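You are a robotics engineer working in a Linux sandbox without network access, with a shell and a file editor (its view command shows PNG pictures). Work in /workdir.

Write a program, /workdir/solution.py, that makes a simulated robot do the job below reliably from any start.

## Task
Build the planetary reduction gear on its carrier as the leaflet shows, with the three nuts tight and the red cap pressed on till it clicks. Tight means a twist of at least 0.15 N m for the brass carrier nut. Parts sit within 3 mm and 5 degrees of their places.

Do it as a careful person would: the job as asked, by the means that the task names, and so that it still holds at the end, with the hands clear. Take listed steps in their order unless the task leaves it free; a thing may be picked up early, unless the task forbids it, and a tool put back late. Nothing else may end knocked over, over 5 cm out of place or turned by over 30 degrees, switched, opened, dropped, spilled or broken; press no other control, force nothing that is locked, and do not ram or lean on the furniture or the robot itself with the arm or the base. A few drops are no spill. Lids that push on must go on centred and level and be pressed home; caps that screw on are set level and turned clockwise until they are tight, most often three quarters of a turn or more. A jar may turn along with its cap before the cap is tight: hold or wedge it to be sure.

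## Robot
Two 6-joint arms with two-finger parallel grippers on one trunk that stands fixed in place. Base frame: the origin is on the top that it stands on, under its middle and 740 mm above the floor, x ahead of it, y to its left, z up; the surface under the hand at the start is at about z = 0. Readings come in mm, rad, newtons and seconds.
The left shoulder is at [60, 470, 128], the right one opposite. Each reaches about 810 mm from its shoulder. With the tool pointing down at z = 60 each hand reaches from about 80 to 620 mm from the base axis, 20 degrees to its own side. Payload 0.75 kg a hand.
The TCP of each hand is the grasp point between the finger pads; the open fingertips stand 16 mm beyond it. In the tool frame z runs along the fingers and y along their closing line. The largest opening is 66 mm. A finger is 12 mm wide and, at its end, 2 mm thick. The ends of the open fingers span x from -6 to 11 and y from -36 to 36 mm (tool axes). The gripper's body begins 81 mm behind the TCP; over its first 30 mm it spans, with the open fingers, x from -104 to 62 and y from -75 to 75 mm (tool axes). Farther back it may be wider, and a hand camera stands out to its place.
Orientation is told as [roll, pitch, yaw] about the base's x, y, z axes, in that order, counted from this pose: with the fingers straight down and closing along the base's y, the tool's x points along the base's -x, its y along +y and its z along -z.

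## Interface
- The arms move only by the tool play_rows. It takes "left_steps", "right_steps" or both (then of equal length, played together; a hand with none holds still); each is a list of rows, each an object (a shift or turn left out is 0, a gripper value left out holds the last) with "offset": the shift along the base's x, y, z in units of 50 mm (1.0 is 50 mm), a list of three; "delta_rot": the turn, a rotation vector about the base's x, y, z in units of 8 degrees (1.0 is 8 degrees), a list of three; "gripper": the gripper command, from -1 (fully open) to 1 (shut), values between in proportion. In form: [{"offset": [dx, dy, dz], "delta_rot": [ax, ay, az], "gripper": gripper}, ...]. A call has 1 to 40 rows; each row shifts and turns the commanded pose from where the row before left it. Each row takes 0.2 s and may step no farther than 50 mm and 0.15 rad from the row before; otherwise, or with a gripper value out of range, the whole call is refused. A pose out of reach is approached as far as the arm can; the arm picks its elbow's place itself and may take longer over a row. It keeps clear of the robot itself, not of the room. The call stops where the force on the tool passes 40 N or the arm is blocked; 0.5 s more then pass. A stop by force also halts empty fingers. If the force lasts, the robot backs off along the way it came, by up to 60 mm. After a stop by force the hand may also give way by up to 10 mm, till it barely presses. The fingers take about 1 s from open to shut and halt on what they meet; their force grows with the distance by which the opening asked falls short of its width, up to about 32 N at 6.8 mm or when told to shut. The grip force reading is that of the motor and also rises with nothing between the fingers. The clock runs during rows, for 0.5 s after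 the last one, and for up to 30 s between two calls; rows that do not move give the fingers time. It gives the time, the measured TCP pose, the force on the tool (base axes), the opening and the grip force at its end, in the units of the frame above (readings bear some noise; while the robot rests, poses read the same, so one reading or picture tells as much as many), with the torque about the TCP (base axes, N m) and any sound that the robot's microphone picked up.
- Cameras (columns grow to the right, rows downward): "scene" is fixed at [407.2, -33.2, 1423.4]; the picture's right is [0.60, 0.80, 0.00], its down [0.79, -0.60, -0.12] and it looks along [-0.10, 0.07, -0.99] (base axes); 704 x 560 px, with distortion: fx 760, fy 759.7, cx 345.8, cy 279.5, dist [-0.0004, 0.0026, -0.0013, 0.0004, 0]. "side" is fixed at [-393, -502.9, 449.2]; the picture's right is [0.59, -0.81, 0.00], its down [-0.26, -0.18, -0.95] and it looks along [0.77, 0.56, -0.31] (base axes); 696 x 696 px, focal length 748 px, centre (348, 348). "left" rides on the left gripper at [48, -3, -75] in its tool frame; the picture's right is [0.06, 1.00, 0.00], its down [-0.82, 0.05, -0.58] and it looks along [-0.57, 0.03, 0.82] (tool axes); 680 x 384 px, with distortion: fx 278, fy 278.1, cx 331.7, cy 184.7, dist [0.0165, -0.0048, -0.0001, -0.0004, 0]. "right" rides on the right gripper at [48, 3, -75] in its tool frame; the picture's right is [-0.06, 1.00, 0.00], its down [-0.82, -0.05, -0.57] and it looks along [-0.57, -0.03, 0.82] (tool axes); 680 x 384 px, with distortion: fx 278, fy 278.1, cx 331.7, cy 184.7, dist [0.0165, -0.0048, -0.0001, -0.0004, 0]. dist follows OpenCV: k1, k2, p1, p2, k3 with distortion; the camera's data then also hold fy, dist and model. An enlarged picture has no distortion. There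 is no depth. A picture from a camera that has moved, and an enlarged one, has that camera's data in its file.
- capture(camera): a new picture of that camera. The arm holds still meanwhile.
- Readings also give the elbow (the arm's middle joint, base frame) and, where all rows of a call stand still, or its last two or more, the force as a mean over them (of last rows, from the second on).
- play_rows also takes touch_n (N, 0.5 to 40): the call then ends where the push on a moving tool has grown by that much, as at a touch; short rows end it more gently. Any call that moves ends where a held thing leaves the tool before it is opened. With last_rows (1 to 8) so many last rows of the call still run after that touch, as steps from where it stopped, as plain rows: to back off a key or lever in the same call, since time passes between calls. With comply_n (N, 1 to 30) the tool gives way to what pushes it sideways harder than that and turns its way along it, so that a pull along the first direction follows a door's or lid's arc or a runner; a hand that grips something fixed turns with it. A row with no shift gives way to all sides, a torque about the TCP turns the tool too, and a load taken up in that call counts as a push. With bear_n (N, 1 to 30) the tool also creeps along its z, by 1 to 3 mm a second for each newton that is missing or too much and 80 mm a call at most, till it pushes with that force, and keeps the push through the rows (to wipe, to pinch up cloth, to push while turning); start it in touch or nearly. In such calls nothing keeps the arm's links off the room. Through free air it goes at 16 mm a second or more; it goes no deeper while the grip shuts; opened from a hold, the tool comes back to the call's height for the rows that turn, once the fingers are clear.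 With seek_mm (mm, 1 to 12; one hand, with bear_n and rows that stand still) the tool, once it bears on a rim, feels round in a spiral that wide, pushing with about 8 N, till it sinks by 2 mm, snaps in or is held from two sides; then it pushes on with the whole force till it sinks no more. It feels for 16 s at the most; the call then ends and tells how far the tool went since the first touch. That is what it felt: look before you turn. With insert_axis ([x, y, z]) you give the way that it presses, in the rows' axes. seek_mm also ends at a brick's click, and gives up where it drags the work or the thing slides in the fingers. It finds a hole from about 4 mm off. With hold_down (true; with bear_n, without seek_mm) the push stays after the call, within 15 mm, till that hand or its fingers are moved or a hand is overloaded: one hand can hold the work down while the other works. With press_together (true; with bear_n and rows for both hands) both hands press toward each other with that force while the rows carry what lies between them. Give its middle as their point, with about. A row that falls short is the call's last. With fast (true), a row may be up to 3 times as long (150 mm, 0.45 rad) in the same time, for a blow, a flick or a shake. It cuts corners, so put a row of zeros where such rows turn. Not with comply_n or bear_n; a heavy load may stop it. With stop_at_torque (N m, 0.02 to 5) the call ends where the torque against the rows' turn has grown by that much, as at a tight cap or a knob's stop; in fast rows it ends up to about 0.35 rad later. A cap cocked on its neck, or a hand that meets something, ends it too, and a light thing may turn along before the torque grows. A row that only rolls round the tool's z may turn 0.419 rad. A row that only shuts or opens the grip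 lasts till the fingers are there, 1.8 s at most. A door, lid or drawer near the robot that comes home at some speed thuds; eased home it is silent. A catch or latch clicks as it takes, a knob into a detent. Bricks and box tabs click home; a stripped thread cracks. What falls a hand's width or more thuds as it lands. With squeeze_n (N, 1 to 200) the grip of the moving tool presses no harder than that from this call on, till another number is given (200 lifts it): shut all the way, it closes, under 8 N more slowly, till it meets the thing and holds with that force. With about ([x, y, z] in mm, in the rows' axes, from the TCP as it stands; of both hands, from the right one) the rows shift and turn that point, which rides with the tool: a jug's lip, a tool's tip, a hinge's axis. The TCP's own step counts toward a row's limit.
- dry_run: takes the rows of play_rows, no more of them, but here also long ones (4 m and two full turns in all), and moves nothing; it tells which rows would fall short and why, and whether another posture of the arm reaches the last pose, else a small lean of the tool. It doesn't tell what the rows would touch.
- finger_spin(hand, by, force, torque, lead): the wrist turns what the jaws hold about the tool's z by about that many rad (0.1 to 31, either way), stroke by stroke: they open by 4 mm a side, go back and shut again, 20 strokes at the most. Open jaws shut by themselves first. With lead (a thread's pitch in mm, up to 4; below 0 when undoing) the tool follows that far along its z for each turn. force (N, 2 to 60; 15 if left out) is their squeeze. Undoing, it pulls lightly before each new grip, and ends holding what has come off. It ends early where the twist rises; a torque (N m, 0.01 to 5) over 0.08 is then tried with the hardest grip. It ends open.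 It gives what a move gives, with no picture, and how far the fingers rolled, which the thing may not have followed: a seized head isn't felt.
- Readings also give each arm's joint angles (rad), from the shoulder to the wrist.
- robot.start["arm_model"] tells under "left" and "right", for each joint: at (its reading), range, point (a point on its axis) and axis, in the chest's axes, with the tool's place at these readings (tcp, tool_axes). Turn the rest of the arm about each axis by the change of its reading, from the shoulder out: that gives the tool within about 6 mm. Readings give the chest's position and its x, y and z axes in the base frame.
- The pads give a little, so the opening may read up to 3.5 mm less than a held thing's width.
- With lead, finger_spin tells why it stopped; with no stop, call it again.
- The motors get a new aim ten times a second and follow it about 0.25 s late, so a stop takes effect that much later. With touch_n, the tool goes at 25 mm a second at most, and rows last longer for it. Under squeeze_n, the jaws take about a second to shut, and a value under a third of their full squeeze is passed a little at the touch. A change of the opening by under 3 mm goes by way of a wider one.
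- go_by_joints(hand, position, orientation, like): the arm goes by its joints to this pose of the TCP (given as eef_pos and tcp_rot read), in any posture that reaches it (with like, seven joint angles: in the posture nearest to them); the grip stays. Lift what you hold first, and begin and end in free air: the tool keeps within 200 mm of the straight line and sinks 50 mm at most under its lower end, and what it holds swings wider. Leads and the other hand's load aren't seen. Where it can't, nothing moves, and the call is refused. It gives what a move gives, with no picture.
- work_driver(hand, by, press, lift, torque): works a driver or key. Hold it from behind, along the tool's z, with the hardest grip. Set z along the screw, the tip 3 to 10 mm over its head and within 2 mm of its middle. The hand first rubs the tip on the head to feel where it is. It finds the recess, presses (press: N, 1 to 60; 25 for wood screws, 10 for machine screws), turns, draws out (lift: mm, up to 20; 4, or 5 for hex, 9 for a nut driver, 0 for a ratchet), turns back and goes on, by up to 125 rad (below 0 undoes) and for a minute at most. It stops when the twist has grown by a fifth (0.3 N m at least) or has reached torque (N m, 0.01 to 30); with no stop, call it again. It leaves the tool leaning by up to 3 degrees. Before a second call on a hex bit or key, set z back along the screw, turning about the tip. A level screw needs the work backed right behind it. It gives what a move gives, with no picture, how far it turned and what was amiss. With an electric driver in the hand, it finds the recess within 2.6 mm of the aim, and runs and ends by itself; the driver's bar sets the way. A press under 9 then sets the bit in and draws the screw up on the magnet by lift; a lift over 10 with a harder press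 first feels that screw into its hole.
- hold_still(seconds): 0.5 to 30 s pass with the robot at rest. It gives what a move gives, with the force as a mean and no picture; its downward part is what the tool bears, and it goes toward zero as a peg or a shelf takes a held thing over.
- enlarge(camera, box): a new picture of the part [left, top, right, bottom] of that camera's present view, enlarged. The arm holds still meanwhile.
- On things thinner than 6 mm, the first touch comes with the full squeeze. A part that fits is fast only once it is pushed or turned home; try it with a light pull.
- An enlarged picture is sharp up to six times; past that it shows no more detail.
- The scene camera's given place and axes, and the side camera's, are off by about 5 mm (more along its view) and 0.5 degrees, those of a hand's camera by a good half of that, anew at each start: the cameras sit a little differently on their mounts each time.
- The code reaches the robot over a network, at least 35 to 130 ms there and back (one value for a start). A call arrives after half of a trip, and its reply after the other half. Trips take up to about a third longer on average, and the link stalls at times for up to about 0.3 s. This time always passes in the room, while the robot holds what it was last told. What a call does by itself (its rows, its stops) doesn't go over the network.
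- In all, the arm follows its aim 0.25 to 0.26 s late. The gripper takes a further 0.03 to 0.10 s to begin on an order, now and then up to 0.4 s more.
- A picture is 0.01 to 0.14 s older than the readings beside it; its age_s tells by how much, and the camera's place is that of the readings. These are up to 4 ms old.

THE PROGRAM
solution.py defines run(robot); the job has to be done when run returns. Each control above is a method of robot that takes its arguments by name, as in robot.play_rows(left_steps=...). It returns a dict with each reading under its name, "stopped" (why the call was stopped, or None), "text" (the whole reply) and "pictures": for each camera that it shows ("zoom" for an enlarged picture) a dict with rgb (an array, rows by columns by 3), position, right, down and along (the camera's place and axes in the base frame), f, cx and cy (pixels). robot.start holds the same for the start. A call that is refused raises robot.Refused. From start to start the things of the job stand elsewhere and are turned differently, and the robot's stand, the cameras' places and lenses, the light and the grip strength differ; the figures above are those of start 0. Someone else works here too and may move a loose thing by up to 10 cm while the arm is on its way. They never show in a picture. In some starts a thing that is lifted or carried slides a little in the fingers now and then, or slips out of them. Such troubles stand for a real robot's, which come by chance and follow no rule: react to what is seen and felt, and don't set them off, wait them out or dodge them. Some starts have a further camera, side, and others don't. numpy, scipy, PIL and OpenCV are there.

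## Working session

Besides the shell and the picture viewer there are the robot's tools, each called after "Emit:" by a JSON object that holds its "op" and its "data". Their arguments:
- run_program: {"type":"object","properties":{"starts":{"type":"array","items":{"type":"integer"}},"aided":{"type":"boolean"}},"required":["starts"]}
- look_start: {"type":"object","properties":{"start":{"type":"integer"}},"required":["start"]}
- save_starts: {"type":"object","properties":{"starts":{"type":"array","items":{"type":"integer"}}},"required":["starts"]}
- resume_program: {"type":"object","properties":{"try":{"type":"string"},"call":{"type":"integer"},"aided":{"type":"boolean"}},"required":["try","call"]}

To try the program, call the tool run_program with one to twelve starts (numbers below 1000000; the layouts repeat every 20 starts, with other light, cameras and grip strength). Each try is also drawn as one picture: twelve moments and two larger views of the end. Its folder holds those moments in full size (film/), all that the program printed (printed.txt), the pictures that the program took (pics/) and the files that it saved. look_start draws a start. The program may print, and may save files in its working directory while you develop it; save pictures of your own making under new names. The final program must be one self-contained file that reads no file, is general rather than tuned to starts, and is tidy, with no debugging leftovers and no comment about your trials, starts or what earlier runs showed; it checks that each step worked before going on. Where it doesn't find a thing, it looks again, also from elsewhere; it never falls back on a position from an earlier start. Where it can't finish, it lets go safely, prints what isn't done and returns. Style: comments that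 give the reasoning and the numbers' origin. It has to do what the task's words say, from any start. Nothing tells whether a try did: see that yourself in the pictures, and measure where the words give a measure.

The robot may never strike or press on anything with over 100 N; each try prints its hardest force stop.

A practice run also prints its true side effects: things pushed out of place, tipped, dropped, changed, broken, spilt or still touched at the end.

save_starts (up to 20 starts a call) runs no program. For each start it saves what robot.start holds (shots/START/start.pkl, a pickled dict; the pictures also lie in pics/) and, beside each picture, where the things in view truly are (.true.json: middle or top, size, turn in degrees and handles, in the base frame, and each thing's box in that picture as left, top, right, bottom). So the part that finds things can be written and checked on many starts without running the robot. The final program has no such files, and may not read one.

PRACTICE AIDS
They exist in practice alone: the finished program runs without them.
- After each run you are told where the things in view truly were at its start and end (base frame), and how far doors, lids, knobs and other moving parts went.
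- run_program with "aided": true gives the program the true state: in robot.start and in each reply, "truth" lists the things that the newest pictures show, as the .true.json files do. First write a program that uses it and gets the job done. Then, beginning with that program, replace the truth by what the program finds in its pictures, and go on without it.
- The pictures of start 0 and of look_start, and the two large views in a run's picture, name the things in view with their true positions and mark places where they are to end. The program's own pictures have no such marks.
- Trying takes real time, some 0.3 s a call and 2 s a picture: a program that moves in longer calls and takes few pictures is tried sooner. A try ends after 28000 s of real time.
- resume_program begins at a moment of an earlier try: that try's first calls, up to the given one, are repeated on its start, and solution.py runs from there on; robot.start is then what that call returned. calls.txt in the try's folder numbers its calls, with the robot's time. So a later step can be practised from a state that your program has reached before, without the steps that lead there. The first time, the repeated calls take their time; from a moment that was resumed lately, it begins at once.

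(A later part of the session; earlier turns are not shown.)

```bash
cd /workdir; ls -la . src exp tools; wc -l src/* exp/*.py tools/*
```

```text
.:
total 88
drwxr-xr-x 10 agent agent  4096 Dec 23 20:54 .
drwxr-xr-x 22 root  root   4096 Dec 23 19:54 ..
drwxr-xr-x  2 agent agent  4096 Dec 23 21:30 exp
drwxr-xr-x  2 agent agent  4096 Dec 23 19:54 pics
drwxr-xr-x 31 agent agent  4096 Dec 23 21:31 runs
drwxr-xr-x 22 agent agent  4096 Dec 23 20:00 shots
-rw-r--r--  1 agent agent 44392 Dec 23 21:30 solution.py
drwxr-xr-x  2 agent agent  4096 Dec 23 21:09 src
drwxr-xr-x  3 agent agent  4096 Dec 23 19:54 start0
drwxr-xr-x  2 agent agent  4096 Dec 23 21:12 tools
drwxr-xr-x  2 agent agent  4096 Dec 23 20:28 view

exp:
total 48
drwxr-xr-x  2 agent agent 4096 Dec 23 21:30 .
drwxr-xr-x 10 agent agent 4096 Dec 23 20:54 ..
-rw-r--r--  1 agent agent 1469 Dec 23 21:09 e1.py
-rw-r--r--  1 agent agent 3755 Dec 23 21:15 e2.py
-rw-r--r--  1 agent agent 1325 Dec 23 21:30 e3.py
-rw-r--r--  1 agent agent 3151 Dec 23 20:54 exp.py
-rw-r--r--  1 agent agent  806 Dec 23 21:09 fingers.py
-rw-r--r--  1 agent agent 5692 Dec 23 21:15 harness.py
-rw-r--r--  1 agent agent 4298 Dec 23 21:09 look.py
-rw-r--r--  1 agent agent 1565 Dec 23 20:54 shapes.py

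src:
total 52
drwxr-xr-x  2 agent agent  4096 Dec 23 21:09 .
drwxr-xr-x 10 agent agent  4096 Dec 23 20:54 ..
-rw-r--r--  1 agent agent  2079 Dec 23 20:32 a_base.py
-rw-r--r--  1 agent agent 14420 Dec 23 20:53 b_vision.py
-rw-r--r--  1 agent agent  4489 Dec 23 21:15 c_parts.py
-rw-r--r--  1 agent agent 10285 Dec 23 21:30 d_arm.py
-rw-r--r--  1 agent agent   998 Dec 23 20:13 dev.py

tools:
total 48
drwxr-xr-x  2 agent agent 4096 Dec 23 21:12 .
drwxr-xr-x 10 agent agent 4096 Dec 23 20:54 ..
-rw-r--r--  1 agent agent 1108 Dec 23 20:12 kin.py
-rw-r--r--  1 agent agent  672 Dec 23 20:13 lg.py
-rwxr-xr-x  1 agent agent  205 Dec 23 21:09 mk.sh
-rw-r--r--  1 agent agent  750 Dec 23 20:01 mont.py
-rw-r--r--  1 agent agent  917 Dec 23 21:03 r8.py
-rw-r--r--  1 agent agent  454 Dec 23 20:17 show.py
-rw-r--r--  1 agent agent  440 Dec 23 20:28 truth.py
-rw-r--r--  1 agent agent  555 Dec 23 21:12 vs.py
-rw-r--r--  1 agent agent 4404 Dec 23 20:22 vz.py
   90 src/a_base.py
  254 src/b_vision.py
   89 src/c_parts.py
  205 src/d_arm.py
   18 src/dev.py
   19 exp/e1.py
   46 exp/e2.py
   22 exp/e3.py
   41 exp/exp.py
   17 exp/fingers.py
   74 exp/harness.py
   83 exp/look.py
   32 exp/shapes.py
   24 tools/kin.py
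   18 tools/lg.py
    2 tools/mk.sh
   14 tools/mont.py
   16 tools/r8.py
    8 tools/show.py
    7 tools/truth.py
   11 tools/vs.py
   76 tools/vz.py
 1166 total
```

```bash
cd /workdir; cat src/a_base.py src/b_vision.py
```

```text
import math

import cv2
import numpy as np
from scipy.spatial.transform import Rotation

cv2.setNumThreads(1)
X, Y, Z = np.eye(3)
DEG = np.pi / 180


# --------------------------------------------------------------------------------------------
# Poses: 4 x 4 matrices, mm and rad
# --------------------------------------------------------------------------------------------

def turn(vector):
    return cv2.Rodrigues(np.asarray(vector, float))[0]


def about_z(a):
    c, s = math.cos(a), math.sin(a)
    return np.array([[c, -s, 0], [s, c, 0], [0, 0, 1]])


def about_y(a):
    c, s = math.cos(a), math.sin(a)
    return np.array([[c, 0, s], [0, 1, 0], [-s, 0, c]])


def turn_vector(R):
    return Rotation.from_matrix(R).as_rotvec()


def pose(p=(0, 0, 0), R=None):
    T = np.eye(4)
    T[:3, 3] = p
    if R is not None:
        T[:3, :3] = R
    return T


def inv(T):
    return pose(-T[:3, :3].T @ T[:3, 3], T[:3, :3].T)


def apply(T, points):
    return np.asarray(points, float) @ T[:3, :3].T + T[:3, 3]


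def nudged(T, step):
    """T shifted and turned by six numbers in its own axes."""
    return T @ pose(step[:3], turn(step[3:]))


def step_between(A, B):
    D = inv(A) @ B
    return np.r_[D[:3, 3], turn_vector(D[:3, :3])]


def carried(T):
    """Takes a small step of a frame to the step of a frame that rides on it at T."""
    back = T[:3, :3].T
    return np.block([[back, back @ np.cross(np.eye(3), T[:3, 3]).T], [np.zeros((3, 3)), back]])


def between(A, B, share):
    step = share * step_between(A, B)
    return nudged(A, step)


def unit(v):
    return np.asarray(v, float) / max(np.linalg.norm(v), 1e-9)


def wrap(a, period=2 * np.pi):
    return (a + period / 2) % period - period / 2


def polar(radius, angle, z=0.0):
    return np.array([radius * np.cos(angle), radius * np.sin(angle), z])


def heading(v):
    return float(np.arctan2(v[1], v[0]))


def align(a, b):
    """The smallest turn that takes direction a to direction b."""
    axis = np.cross(a, b)
    return turn(unit(axis) * np.arctan2(np.linalg.norm(axis), np.dot(a, b)))


# --------------------------------------------------------------------------------------------
# Seeing: edge models of known things are fitted to the sharp edges of a picture. Bare metal
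# mirrors whatever is round it, so its outline is trusted and its shade is not.
# --------------------------------------------------------------------------------------------

class Shape:
    """The edges that a thing shows, and the upright cylinders with which it hides others."""

    def __init__(self):
        self.points, self.along, self.length = np.zeros((0, 3)), np.zeros((0, 3)), np.zeros(0)
        self.faces = np.zeros((0, 2, 3))  # an edge shows only if one of its two faces does
        self.rods, self.solids = [], []

    def _add(self, points, along, length, faces=None):
        self.points = np.vstack([self.points, points])
        self.along = np.vstack([self.along, along])
        self.length = np.r_[self.length, np.full(len(points), length)]
        self.faces = np.vstack([self.faces, np.zeros((len(points), 2, 3)) if faces is None else faces])
        return self

    def ring(self, r, z, at=(0, 0), weight=1.0, slopes=None):
        """slopes: how far the normals of its two faces lean outward from straight up."""
        n = 32 if r < 8 else 48 if r < 25 else 128
        a = (np.arange(n) + 0.5) * 2 * np.pi / n
        out = np.c_[np.cos(a), np.sin(a), np.zeros(n)]
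        faces = None if slopes is None else np.stack([out * np.sin(s) + Z * np.cos(s) for s in slopes], 1)
        return self._add(r * out + (at[0], at[1], z), np.cross(Z, out), weight * 2 * np.pi * r / n, faces)

    def tube(self, r, z0, z1, bevel, at=(0, 0), bore=0.0, bore_bevel=0.0, foot=True):
        """A turned body with bevelled edges; r may be 0 for a bore alone."""
        for radius, cut, way in ((r, bevel, 1), (bore, bore_bevel, -1)):
            if radius:
                lean = way * np.pi / 4
                self.ring(radius - way * cut, z1, at, slopes=(0, lean))
                self.ring(radius, z1 - cut, at, slopes=(lean, 2 * lean))
                if foot:
                    self.ring(radius, z0 + cut, at, slopes=(2 * lean, 3 * lean))
                    self.ring(radius - way * cut, z0, at, slopes=(3 * lean, 4 * lean))
        if r:
            self.rod(r, z0 + bevel * foot, z1 - bevel, at)
            self.solid(r, z0 + bevel * foot, z1 - bevel, at, [(at[0], at[1], bore)] if bore else [])
        return self

    def line(self, a, b, n=6, faces=None, weight=1.0):
        a, b = np.array(a, float), np.array(b, float)
        return self._add(a + np.outer((np.arange(n) + 0.5) / n, b - a), np.tile(unit(b - a), (n, 1)),
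                         weight * np.linalg.norm(b - a) / n, None if faces is None else np.tile(faces, (n, 1, 1)))

    def block(self, corners, z0, z1, n=6, weight=1.0):
        """A prism on corners that run anticlockwise."""
        corners = [np.array([x, y, 0.0]) for x, y, *_ in corners]
        walls = [unit(np.cross(b - a, Z)) for a, b in zip(corners, corners[1:] + corners[:1])]
        for k, (a, b) in enumerate(zip(corners, corners[1:] + corners[:1])):
            self.line(a + z1 * Z, b + z1 * Z, n, (walls[k], Z), weight)
            self.line(a + z0 * Z, b + z0 * Z, n, (walls[k], walls[k]), weight / 2)
            self.line(a + z0 * Z, a + z1 * Z, 8, (walls[k - 1], walls[k]), weight / 2)
        return self

    def teeth(self, count, z, flank, face=1):
        """A gear's face; flank lists (radius, half thickness) from a tooth's root to its tip."""
        side = [(r, math.asin(half / r)) for r, half in flank]
        tooth = [(r, -a) for r, a in side] + side[::-1]
        corners = [polar(r, a + 2 * np.pi * k / count, z) for k in range(count) for r, a in tooth]
        for a, b in zip(corners, corners[1:] + corners[:1]):
            self.line(a, b, 1, (face * Z, face * Z))
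        return self

    def rod(self, r, z0, z1, at=(0, 0)):
        """The two sides of a cylinder's outline, which depend on where it is seen from."""
        self.rods.append((at[0], at[1], r, z0, z1))
        return self

    def solid(self, r, z0, z1, at=(0, 0), holes=()):
        self.solids.append((at[0], at[1], r, z0, z1, holes))
        return self

    def hides(self, points, eye):
        """Which points are hidden from the eye (both in this shape's axes)."""
        ray = eye - points
        rise = np.where(np.abs(ray[:, 2]) < 1e-6, 1e-6, ray[:, 2])
        flat = np.maximum((ray[:, :2] ** 2).sum(1), 1e-9)
        hidden = np.zeros(len(points), bool)
        skin = 0.06  # an edge must not be hidden by the face that it lies on
        for x, y, r, z0, z1, holes in self.solids:
            ta, tb = (z0 + skin - points[:, 2]) / rise, (z1 - skin - points[:, 2]) / rise
            t0, t1 = np.maximum(np.minimum(ta, tb), 0), np.minimum(np.maximum(ta, tb), 1)
            off = points[:, :2] - (x, y)
            t = np.clip(-(off * ray[:, :2]).sum(1) / flat, t0, np.maximum(t0, t1))
            hit = (t1 > t0) & (((off + t[:, None] * ray[:, :2]) ** 2).sum(1) < (r - skin) ** 2)
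            for hx, hy, hr in holes:
                off = points[:, :2] - (hx, hy)
                ends = [((off + s[:, None] * ray[:, :2]) ** 2).sum(1) for s in (t0, t1)]
                hit &= np.maximum(*ends) > (hr + skin) ** 2
            hidden |= hit
        return hidden

    def edges(self, eye):
        """Points, directions and lengths of the edges seen from the eye."""
        facing = (np.einsum('ifk,ik->if', self.faces, eye - self.points) >= 0).any(1)
        points, along, length = [self.points[facing]], [self.along[facing]], [self.length[facing]]
        for x, y, r, z0, z1 in self.rods:
            off = eye[:2] - (x, y)
            if np.hypot(*off) > r:
                n = 6 if z1 - z0 < 8 else 16
                z = z0 + (np.arange(n) + 0.5) * (z1 - z0) / n
                for side in (-1, 1):
                    foot = polar(r, heading(off) + side * np.arccos(r / np.hypot(*off))) + (x, y, 0)
                    points.append(foot + np.outer(z, Z))
                    along.append(np.tile(Z, (n, 1)))
                    length.append(np.full(n, (z1 - z0) / n))
        points, along, length = np.vstack(points), np.vstack(along), np.concatenate(length)
        seen = ~self.hides(points, eye)
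        return points[seen], along[seen], length[seen]


def camera_pose(picture):
    axes = np.array([picture['right'], picture['down'], picture['along']], float).T
    return pose(picture['position'], Rotation.from_matrix(axes).as_matrix())


class View:
    """A picture without distortion, with the strength and direction of its edges."""
    BINS = 8

    def __init__(self, picture, T=None):
        self.rgb, self.T = picture['rgb'], T  # T: where the camera truly is
        self.f, self.centre = float(picture['f']), np.array([picture['cx'], picture['cy']], float)
        if 'dist' in picture:
            K = np.array([[self.f, 0, self.centre[0]], [0, picture['fy'], self.centre[1]], [0, 0, 1]])
            pinhole = np.array([[self.f, 0, self.centre[0]], [0, self.f, self.centre[1]], [0, 0, 1]])
            maps = cv2.initUndistortRectifyMap(K, np.asarray(picture['dist'], float), None, pinhole,
                                               self.rgb.shape[1::-1], cv2.CV_32FC1)
            self.rgb = cv2.remap(self.rgb, *maps, cv2.INTER_LINEAR, borderMode=cv2.BORDER_REPLICATE)
        self.size = np.array(self.rgb.shape[1::-1])
        self.blind = np.zeros(self.rgb.shape[:2], np.uint8)  # where the fingers are
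        self.hiders = []                                     # (shape, pose in the camera's axes)
        # The root evens out the grain between dark and bright places.
        smooth = cv2.GaussianBlur(np.sqrt(self.rgb.astype(np.float32) + 8), (0, 0), 0.8)
        gx, gy = (cv2.Scharr(smooth, cv2.CV_32F, *d, scale=1 / 32) for d in ((1, 0), (0, 1)))
        self.tensor = np.dstack([(gx * gx).sum(2), (gx * gy).sum(2), (gy * gy).sum(2)])
        self.floor = 14 * float(np.median((self.tensor[::4, ::4, 0] + self.tensor[::4, ::4, 2]))) + 0.004
        self._maps = {}

    def project(self, points):
        return self.centre + self.f * points[..., :2] / np.maximum(points[..., 2:], 1e-3)

    def ray(self, pixel):
        return np.r_[(np.asarray(pixel, float) - self.centre) / self.f, 1.0]

    def outline(self, shape, T, others=()):
        """The edges of shape at T (camera's axes) that this picture should show."""
        eye = inv(T)[:3, 3]
        points, along, length = shape.edges(eye)
        P, D = apply(T, points), along @ T[:3, :3].T
        uv = self.project(P)
        keep = (P[:, 2] > 20) & (uv > 3).all(1) & (uv < self.size - 4).all(1)
        keep[keep] = self.blind[uv[keep, 1].astype(int), uv[keep, 0].astype(int)] == 0
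        for other, where in (*self.hiders, *others):
            if other is not shape and keep.any():
                back = inv(where)
                keep[keep] = ~other.hides(apply(back, P[keep]), back[:3, 3])
        points, P, D, uv, length = points[keep], P[keep], D[keep], uv[keep], length[keep]
        tangent = self.f * (D[:, :2] - P[:, :2] * D[:, 2:] / P[:, 2:]) / P[:, 2:]
        scale = np.maximum(np.linalg.norm(tangent, axis=1), 1e-6)
        normal = np.c_[-tangent[:, 1], tangent[:, 0]] / scale[:, None]
        return points, P, uv, normal, length * scale

    def crossings(self, uv, normal, reach):
        """Along each normal: where edges of that direction cross it, and how clear each is."""
        s = np.arange(-np.ceil(reach) - 1, np.ceil(reach) + 1.1, 1.0, dtype=np.float32)
        at = (uv[:, None, :] + s[None, :, None] * normal[:, None, :]).astype(np.float32)
        t = cv2.remap(self.tensor, at[..., 0], at[..., 1], cv2.INTER_LINEAR)
        nx, ny = normal[:, :1], normal[:, 1:]
        power = np.maximum(t[..., 0] * nx * nx + 2 * t[..., 1] * nx * ny + t[..., 2] * ny * ny, 0)
        g = np.sqrt(power)
        before, mid, after = g[:, :-2], g[:, 1:-1], g[:, 2:]
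        peak = (mid >= before) & (mid > after)
        shift = 0.5 * (before - after) / np.minimum(before - 2 * mid + after, -1e-9)
        square = (power / (t[..., 0] + t[..., 2] + 1e-9))[:, 1:-1] ** 4
        clear = np.where(peak, square * mid ** 2 / (mid ** 2 + self.floor), 0)
        return s[1:-1] + np.where(peak, shift, 0), clear

    def direction_maps(self, slack):
        """Per direction: how clear an edge of that direction lies within slack pixels."""
        if slack not in self._maps:
            a, b, c = cv2.split(self.tensor)
            power = a + c
            g = np.sqrt(power)
            sharp = np.clip(3 * (g - cv2.blur(g, (7, 7))) / (g + 1e-6), 0, 1)  # not soft shadows
            clear = sharp * power / (power + self.floor)
            cos2, sin2 = (a - c) / (power + 1e-9), 2 * b / (power + 1e-9)
            kernel = np.ones((2 * slack + 1,) * 2, np.uint8)
            maps = []
            for k in range(self.BINS):
                angle = 2 * np.pi * k / self.BINS
                fits = np.clip((cos2 * np.float32(np.cos(angle)) + sin2 * np.float32(np.sin(angle)) - 0.6) / 0.3, 0, 1)
                maps.append(cv2.blur(cv2.dilate(clear * fits, kernel), (3, 3)))
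            self._maps[slack] = np.array(maps)
        return self._maps[slack]

    def slide(self, shape, T, reach, slack=2, others=(), most=160):
        """Slides the outline over the picture: the scores and the shifts (pixels) that gave them."""
        _, _, uv, normal, length = self.outline(shape, T, others)
        if len(uv) < 8:
            return np.zeros(1), np.zeros((1, 2))
        marks = np.searchsorted(np.cumsum(length), (np.arange(most) + 0.5) * length.sum() / most)
        uv, normal = uv[marks], normal[marks]
        k = np.round(np.arctan2(normal[:, 1], normal[:, 0]) * self.BINS / np.pi).astype(int) % self.BINS
        steps = np.arange(-(reach // slack), reach // slack + 1, dtype=int) * slack
        u = np.clip(np.round(uv[:, :1]).astype(int) + steps, 0, self.size[0] - 1)
        v = np.clip(np.round(uv[:, 1:]).astype(int) + steps, 0, self.size[1] - 1)
        score = self.direction_maps(slack)[k[:, None, None], v[:, :, None], u[:, None, :]].mean(0)
        return score.ravel(), np.dstack(np.meshgrid(steps, steps)).reshape(-1, 2)

    def fit(self, shape, T, spread, reach=8.0, others=(), expected=None, noise=0.7):
        """Moves T till the outline lies on the picture's edges.

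        spread says how far (three mm, three rad, in the shape's axes) T may be from expected. The
        pull of each edge fades with its distance, over a range that narrows from reach to a pixel.
        """
        expected = T if expected is None else expected
        belief = np.diag(1 / np.asarray(spread, float) ** 2)
        found = Fit(T, 0.0, 0.0, np.linalg.inv(belief))
        ranges = [reach]
        while ranges[-1] > 1.0:
            ranges.append(max(ranges[-1] / 2, 1.0))
        for width in ranges + [1.0]:
            points, P, uv, normal, length = self.outline(shape, T, others)
            if len(uv) < 8:
                return found
            offsets, clear = self.crossings(uv, normal, 2.5 * width)
            push = self.f * np.c_[normal, -(normal * P[:, :2]).sum(1) / P[:, 2]] / P[:, 2:] @ T[:3, :3]
            J = np.c_[push, np.cross(points, push)]
            count = length / 12  # errors along an edge are alike over about 12 pixels
            strayed, step = step_between(expected, T), np.zeros(6)
            for _ in range(4):
                pull = clear * np.exp(-0.5 * ((offsets - (J @ step)[:, None]) / width) ** 2)
                total = pull.sum(1)
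                target = (pull * offsets).sum(1) / (total + 1e-9)
                weight = count * total / (total + 0.25) / max(noise, 0.5 * width) ** 2
                information = J.T @ (weight[:, None] * J) + belief
                step = np.linalg.solve(information, J.T @ (weight * target) - belief @ strayed)
            T = nudged(T, step)
        match = (clear * np.exp(-0.5 * ((offsets - (J @ step)[:, None]) / 1.2) ** 2)).max(1)
        return Fit(T, float(match @ length / length.sum()), float(length.sum()), np.linalg.inv(information))


class Fit:
    """A fitted pose, the share of the outline that was found, its length (pixels) and the pose's covariance."""

    def __init__(self, T, score, length, covariance):
        self.T, self.score, self.length, self.covariance = T, score, length, covariance
```

```bash
cd /workdir; cat src/c_parts.py src/d_arm.py src/dev.py
```

```text
# --------------------------------------------------------------------------------------------
# The kit. Sizes are measured in close-ups. Each part has z along its axis, from its underside.
# --------------------------------------------------------------------------------------------

SIDE = (np.pi / 2, np.pi / 2)  # an edge that shows only with the outer wall
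BOARD_TOP, DISC_TOP = 12.0, 41.0
ORBIT = 40.5                   # pins and studs stand on this circle: module 2.25, 20 + 16 teeth
PINS = [polar(ORBIT, k * 120 * DEG) for k in range(3)]
STUDS = [polar(ORBIT, (60 + k * 120) * DEG) for k in range(3)]


def carrier_shape():
    """z counts from the top of the disc."""
    shape = Shape().ring(65.74, 0).ring(65.74, -13.56, weight=0.3).solid(65.74, -13.56, 0)
    shape.tube(6.93, 0, 48.33, 1.13, foot=False)
    for pin, stud in zip(PINS, STUDS):
        shape.ring(6.58, 0, pin)
        shape.rod(7.45, 0, 19.57, stud).ring(7.45, 19.57, stud).solid(7.45, 0, 19.57, stud)
        shape.rod(3.94, 19.57, 41.47, stud).ring(3.02, 42.39, stud).solid(3.94, 19.57, 41.47, stud)
    corners = [(1, 1), (-1, 1), (-1, -1), (1, -1)]
    for (a, b), (c, d) in zip(corners, corners[1:] + corners[:1]):
        shape.line((59.66 * a, 59.66 * b, -19.68), (59.66 * c, 59.66 * d, -19.68), 40)
        shape.ring(4.64, -19.68, (52.11 * a, 52.11 * b))
    return shape


def planet_shape():
    shape = Shape().teeth(16, 16, [(15.0, 1.75), (17.95, 1.0), (19.7, 0.35)])
    shape.ring(10.19, 16, slopes=(0, -0.8)).ring(9.7, 0.5, weight=0.5, slopes=(-1.57, -1.57))
    return shape.solid(17, 0, 15.5, holes=[(0, 0, 9.7)])


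def sun_shape():
    shape = Shape().teeth(20, 16, [(19.5, 1.77), (22.0, 1.13), (24.25, 0.45)])
    return shape.tube(14, 16, 34.2, 1.2, bore=7.5, bore_bevel=1.2, foot=False).solid(21.5, 0, 15.5, holes=[(0, 0, 7.5)])


def annulus_shape():
    shape = Shape().teeth(52, 19, [(61.37, 2.17), (58.71, 1.19), (56.63, 0.72)])
    return shape.ring(65.56, 19).ring(65.7, 0, weight=0.3, slopes=SIDE).solid(65.5, 0, 18.7, holes=[(0, 0, 58.5)])


def cover_shape():
    shape = Shape().ring(53.2, 9).ring(53.4, 0.4, weight=0.5, slopes=SIDE).ring(20.1, 18.2).ring(15.43, 18.2)
    for pin, stud in zip(PINS, STUDS):
        shape.ring(7.5, 9, pin, 2).ring(5.64, 9, stud, 2)
    holes = [(0, 0, 15)] + [(*at[:2], 7) for at in PINS] + [(*at[:2], 5.1) for at in STUDS]
    return shape.solid(53.2, 0.4, 9, holes=holes).solid(20.1, 9, 18, holes=holes[:1])


def nut_shape():
    shape = Shape()
    for k in range(6):
        a, b = k * 60 * DEG, (k + 1) * 60 * DEG
        wall, last = polar(1, a + 30 * DEG), polar(1, a - 30 * DEG)
        shape.line(polar(10.2, a, 20), polar(10.2, b, 20), 8, (Z, Z))
        shape.line(polar(10.95, a, 19.4), polar(10.95, b, 19.4), 8, (wall, wall), 0.5)
        shape.line(polar(10.95, a, 2), polar(10.95, a, 19.4), 10, (last, wall), 0.6)
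    shape.ring(4.93, 20, slopes=(0, 0)).ring(11.4, 1.6, weight=0.6, slopes=(0, 1.57))
    shape.ring(11.0, 0, slopes=(np.pi, np.pi)).ring(5.5, 0, slopes=(np.pi, np.pi))
    return shape.solid(9.5, 2, 19.9, holes=[(0, 0, 4.3)]).solid(11, 0.1, 1.6, holes=[(0, 0, 4.3)])


def cap_shape():
    return Shape().tube(11.5, 0, 12.6, 0.7).ring(11.5, 8.7, weight=0.5, slopes=SIDE).ring(7.5, 0, slopes=(np.pi, np.pi))


class Kind:
    """hold: the radius that the fingers take and their tips' height; turns: its teeth or sides, 0 if round."""

    def __init__(self, name, shape, radius, height, hold, turns=0, reversible=True):
        self.name, self.shape, self.radius, self.height = name, shape, radius, height
        self.hold_radius, self.hold_height = hold
        self.turns, self.reversible = turns, reversible


CARRIER = carrier_shape()
PIN = Kind('pin', Shape().tube(6, 0, 36, 1.5), 6, 36, (6, 23))
WASHER = Kind('washer', Shape().tube(13.5, 0, 3, 0.8, bore=6.55, bore_bevel=0.8), 13.5, 3, (13.5, -1.5))
THRUST = Kind('thrust ring', Shape().tube(17.5, 0, 3, 0.8, bore=7.55, bore_bevel=0.8), 17.5, 3, (17.5, -1.5))
CAGE = Kind('cage', Shape().tube(9.17, 0, 16.1, 0.6, bore=6.5, bore_bevel=0.6), 9.2, 16, (9.2, 7))
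SUN = Kind('sun', sun_shape(), 24.7, 34.2, (14, 21), 20, False)
PLANET = Kind('planet', planet_shape(), 20.2, 16, (19.8, 7), 16)
ANNULUS = Kind('annulus', annulus_shape(), 65.7, 19, (4.6, 4), 52)
COVER = Kind('cover', cover_shape(), 53.5, 18.2, (20.7, 11), 3, False)
NUT = Kind('nut', nut_shape(), 11.4, 20, (9.5, 8), 6, False)
CAP = Kind('cap', cap_shape(), 11.5, 12.6, (11.5, 4), 0, False)


# --------------------------------------------------------------------------------------------
# An arm: its true pose from its readings, and moves that allow for its soft, sticky joints
# --------------------------------------------------------------------------------------------

DOWN = np.diag([-1.0, 1.0, -1.0])  # the tool's axes at roll = pitch = yaw = 0
TIP = np.array([3.4, 0.0, 16.0])   # the middle between the fingertips, in the tool's axes
WIDEST = 66.0
STIFFNESS = np.array([60, 200, 170, 20, 35, 10])  # N m per rad, from the joints' give under load


class Arm:
    """Joints are counted as: heading, upper arm from upright, elbow bend, roll, pitch, spin."""

    def __init__(self, robot, side):
        self.robot, self.side = robot, side
        start = robot.start
        model = start['arm_model'][side]
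        shoulder, elbow, wrist = np.array(model['point'])[[1, 3, 5]]
        self.shoulder = shoulder + start['chest position']
        self.lengths = np.linalg.norm([elbow - shoulder, wrist - elbow, model['tcp'] - wrist], axis=1)
        crook = math.acos(unit(elbow - shoulder)[2]) - model['at'][1]  # the upper arm isn't straight
        self.limits = np.array(model['range'])[[0, 1, 3, 4, 5, 6]] + np.outer([0, crook, -crook, 0, 0, 0], [1, 1])
        self.take_in(start)
        self.drawn_mount = inv(self.frames(self.q)[0]) @ camera_pose(start['pictures'][side])
        self.errors = np.zeros(15)  # six joint zeros, the give of three joints, the camera's seat
        # Command less reading, per joint (mrad): friction, friction under load, sag, a constant.
        # These are typical values; the arm learns its own as it moves. The first six numbers of
        # the doubt are for the commanded pose itself, which the robot doesn't tell.
        self.lag = np.array([[4.7, 1, 5, 2.5, 1.5, 5.5], [0, 12, 1.5, 0, 1, 0], [0, -16, -12, -8, -4, 0], [0] * 6]) / 1000
        self.doubt = np.diag(np.r_[np.zeros(6), np.repeat([1.5, 2.5, 7, 2], 6) / 1000] ** 2)
        self.load = 0.0  # the weight in the hand (N)
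        self.lose_aim()
        self.opening = self.width

    def frames(self, q):
        """The tool's pose, and each joint's axis and a point on it."""
        waist = about_z(q[0])
        upper = waist @ about_y(q[1])
        fore = upper @ about_y(q[2])
        rolled = fore @ about_z(q[3])
        tool = rolled @ about_y(q[4]) @ about_z(q[5])
        elbow = self.shoulder + self.lengths[0] * upper[:, 2]
        wrist = elbow + self.lengths[1] * fore[:, 2]
        return (pose(wrist + self.lengths[2] * tool[:, 2], tool),
                np.array([Z, waist[:, 1], waist[:, 1], fore[:, 2], rolled[:, 1], tool[:, 2]]),
                np.array([self.shoulder, self.shoulder, elbow, wrist, wrist, wrist]))

    def angles(self, T):
        """The joints, elbow up, that put the tool at T or stretch toward it."""
        a, b, c = self.lengths
        x, y, z = T[:3, 3] - c * T[:3, 2] - self.shoulder
        out = math.hypot(x, y)
        bend = math.acos(min(1.0, max(-1.0, (out * out + z * z - a * a - b * b) / (2 * a * b))))
        upper = math.atan2(out, z) - math.atan2(b * math.sin(bend), a + b * math.cos(bend))
        W = (about_z(math.atan2(y, x)) @ about_y(upper + bend)).T @ T[:3, :3]
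        return np.array([math.atan2(y, x), upper, bend, math.atan2(W[1, 2], W[0, 2]),
                         math.acos(min(1.0, max(-1.0, W[2, 2]))), math.atan2(W[2, 1], -W[2, 0])])

    def weights(self, q):
        """The arm's own weight on each joint, as a share of about the most that it gets."""
        fore = math.sin(q[1] + q[2])
        hand = fore * math.cos(q[4]) + math.cos(q[1] + q[2]) * math.sin(q[4]) * math.cos(q[3])
        return np.array([0, 0.55 * math.sin(q[1]) + 0.55 * fore + 0.15 * hand, fore + 0.3 * hand,
                         -fore * math.sin(q[4]) * math.sin(q[3]),
                         math.cos(q[1] + q[2]) * math.sin(q[4]) + fore * math.cos(q[4]) * math.cos(q[3]), 0])

    def true_angles(self, q):
        give = np.zeros(6)
        give[[1, 2, 4]] = self.errors[6:9]
        return q + self.errors[:6] + give * self.weights(q)

    def tool(self, q=None):
        """Where the tool truly is."""
        return self.frames(self.true_angles(self.q if q is None else q))[0]

    def solve(self, T):
        """The readings at which the tool is truly at T."""
        true = q = self.angles(T)
        for _ in range(3):
            q = q + true - self.true_angles(q)
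        return q

    def slack(self, q):
        """How far (rad) q keeps from the joints' ends, a straight elbow and a straight wrist."""
        return min((q - self.limits[:, 0]).min(), (self.limits[:, 1] - q).min(), q[2] - 0.35, q[4] - 0.2,
                   2.0 - abs(q[3]))

    @property
    def mount(self):
        return nudged(self.drawn_mount, self.errors[9:])

    def take_in(self, reply):
        self.reply = reply
        R = Rotation.from_euler('xyz', reply[self.side + '_tcp_rot']).as_matrix() @ DOWN
        self.q = self.angles(pose(reply[self.side + '_eef_pos'], R))
        self.width = reply[self.side + '_grip_width']
        self.force = np.array(reply.get(self.side + '_mean force', reply[self.side + '_contact_force']))

    def rates(self, q):
        """How the tool moves, in its own axes, with each joint."""
        T, axes, points = self.frames(q)
        return np.vstack([(np.cross(axes, T[:3, 3] - points) @ T[:3, :3]).T, (axes @ T[:3, :3]).T])

    def causes(self, q, lean):
        weights = self.weights(q)
        return np.array([lean, lean * np.abs(weights), weights, np.ones(6)])

    def command(self, q, lean):
        aim = q + (self.lag * self.causes(q, lean)).sum(0)
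        if self.load:
            T, axes, points = self.frames(q)
            aim += self.load * np.cross(axes, T[:3, 3] - points)[:, 2] / 1000 / STIFFNESS
        return aim

    def learn(self, slid):
        """A Kalman step from the joints that slid to rest in free air."""
        T = self.frames(self.aim)[0]
        joints = np.linalg.inv(self.rates(self.aim))
        joints[:, :3] = joints[:, :3] @ T[:3, :3].T
        H = np.hstack([-joints] + [np.diag(row) for row in self.causes(self.q, self.lean)])[slid]
        # The motors' aim wanders by some mrad in the tool's turn, far less in its place.
        noise = (joints * np.repeat([0.3, 0.0035], 3) ** 2) @ joints.T + 0.0012 ** 2 * np.eye(6)
        self.unsure(0.15, 0.0005)
        gain = self.doubt @ H.T @ np.linalg.inv(H @ self.doubt @ H.T + noise[np.ix_(slid, slid)])
        change = gain @ (self.aim - self.command(self.q, self.lean))[slid]
        self.doubt -= gain @ H @ self.doubt
        self.lag += change[6:].reshape(4, 6)
        self.aim = self.angles(pose(T[:3, 3] + change[:3], T[:3, :3] @ turn(change[3:6])))

    def unsure(self, shift, angle):
        self.doubt[:6, :6] += np.diag(np.repeat([shift, angle], 3) ** 2)

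    def lose_aim(self):
        """The robot has set its command by itself, to about where the arm is."""
        self.lean = np.zeros(6)
        self.aim = self.command(self.q, self.lean)
        self.unsure(8, 0.02)

    def send(self, aims, opening=None, **options):
        """Plays joint commands as rows; tells why the robot stopped, if it did."""
        rows, ends = [], []
        last = self.frames(self.aim)[0]
        for aim in aims:
            T = self.frames(aim)[0]
            shift, spin = T[:3, 3] - last[:3, 3], turn_vector(T[:3, :3] @ last[:3, :3].T)
            parts = int(max(np.linalg.norm(shift) / 49, np.linalg.norm(spin) / 0.148)) + 1
            rows += [{'offset': list(shift / parts / 50), 'delta_rot': list(spin / parts / (8 * DEG))}] * parts
            ends += [aim] * parts
            last = T
        if opening is not None:
            self.opening = opening
            rows[0] = dict(rows[0], gripper=float(np.clip(1 - 2 * opening / WIDEST, -1, 1)))
        for first in range(0, len(rows), 40):
            self.take_in(self.robot.play_rows(**{self.side + '_steps': rows[first:first + 40]}, **options))
            if self.reply['stopped']:
                self.lose_aim()
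                return self.reply['stopped']
        self.aim = ends[-1]
        return None

    def leg(self, start, end, straight, speed):
        """Joint readings, one a row, that ease from start to end; speed is in mm a row."""
        A, B = self.tool(start), self.tool(end)
        step = step_between(A, B)
        turned = max(np.linalg.norm(step[3:]), np.abs(end - start).max())
        rows = max(np.linalg.norm(step[:3]) / speed, turned / min(0.135, speed / 200))
        pace = np.minimum(np.arange(1, int(rows) + 4), 3.0)
        pace = np.minimum(pace, pace[::-1] - 0.5)
        shares = np.cumsum(pace) / pace.sum()
        if straight:
            return [self.solve(nudged(A, share * step)) for share in shares[:-1]] + [end]
        return [start + share * (end - start) for share in shares]

    def follow(self, path, free=True, **options):
        """Leads each joint by its friction in the way that it has to go."""
        aims, last, run = [], self.q, np.zeros(6)
        for q in path:
            step = q - last
            lean = np.where(np.abs(step) > 1e-5, np.sign(step), self.lean)
            run = np.where(lean == self.lean, run, 0) + np.abs(step)
            self.lean, last = lean, q
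            aims.append(self.command(q, lean))
        stopped = self.send(aims + aims[-1:], **options)
        if free and not stopped:
            self.learn(run > 0.01)
        return stopped

    def move(self, T, speed=30.0, straight=True, **options):
        return self.follow(self.leg(self.q, self.solve(T), straight, speed), **options)

    def grip(self, opening, **options):
        self.send([self.aim], opening, **options)

    def roll(self, angle, step=0.4, **options):
        """Turns the last joint alone, by step a row."""
        count = max(int(np.ceil(abs(angle) / step)), 1)
        row = {'delta_rot': list(self.frames(self.aim)[0][:3, 2] * angle / count / (8 * DEG))}
        self.take_in(self.robot.play_rows(**{self.side + '_steps': [row] * count + [{}]}, **options))
        self.aim[5] += angle
        self.lean[5] = np.sign(angle)
        if self.reply['stopped']:
            self.lose_aim()
        return self.reply['stopped']


# ---- development only ----
import pickle as _pk, time as _tm
class _Rec:
    """Wraps the robot and records every call, with pictures."""
    def __init__(s, robot):
        s._r = robot; s.start = robot.start; s.Refused = robot.Refused; s.n = 0; s.tag = ''
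        s.f = open('log.pkl', 'wb'); s._put('start', {}, robot.start)
    def _put(s, name, kw, r):
        d = {a: b for a, b in r.items() if a != 'pictures'}
        d['pictures'] = {c: {a: (b if a != 'rgb' else cv2.imencode('.jpg', b[..., ::-1], [cv2.IMWRITE_JPEG_QUALITY, 97, cv2.IMWRITE_JPEG_SAMPLING_FACTOR, cv2.IMWRITE_JPEG_SAMPLING_FACTOR_444])[1]) for a, b in p.items()} for c, p in r.get('pictures', {}).items()}
        _pk.dump({'n': s.n, 'call': name, 'kw': kw, 'r': d, 'tag': s.tag, 'wall': _tm.time(), 'cpu': _tm.process_time()}, s.f); s.f.flush()
    def __getattr__(s, name):
        fn = getattr(s._r, name)
        def call(**kw):
            r = fn(**kw); s.n += 1; s._put(name, kw, r); return r
        return call
```

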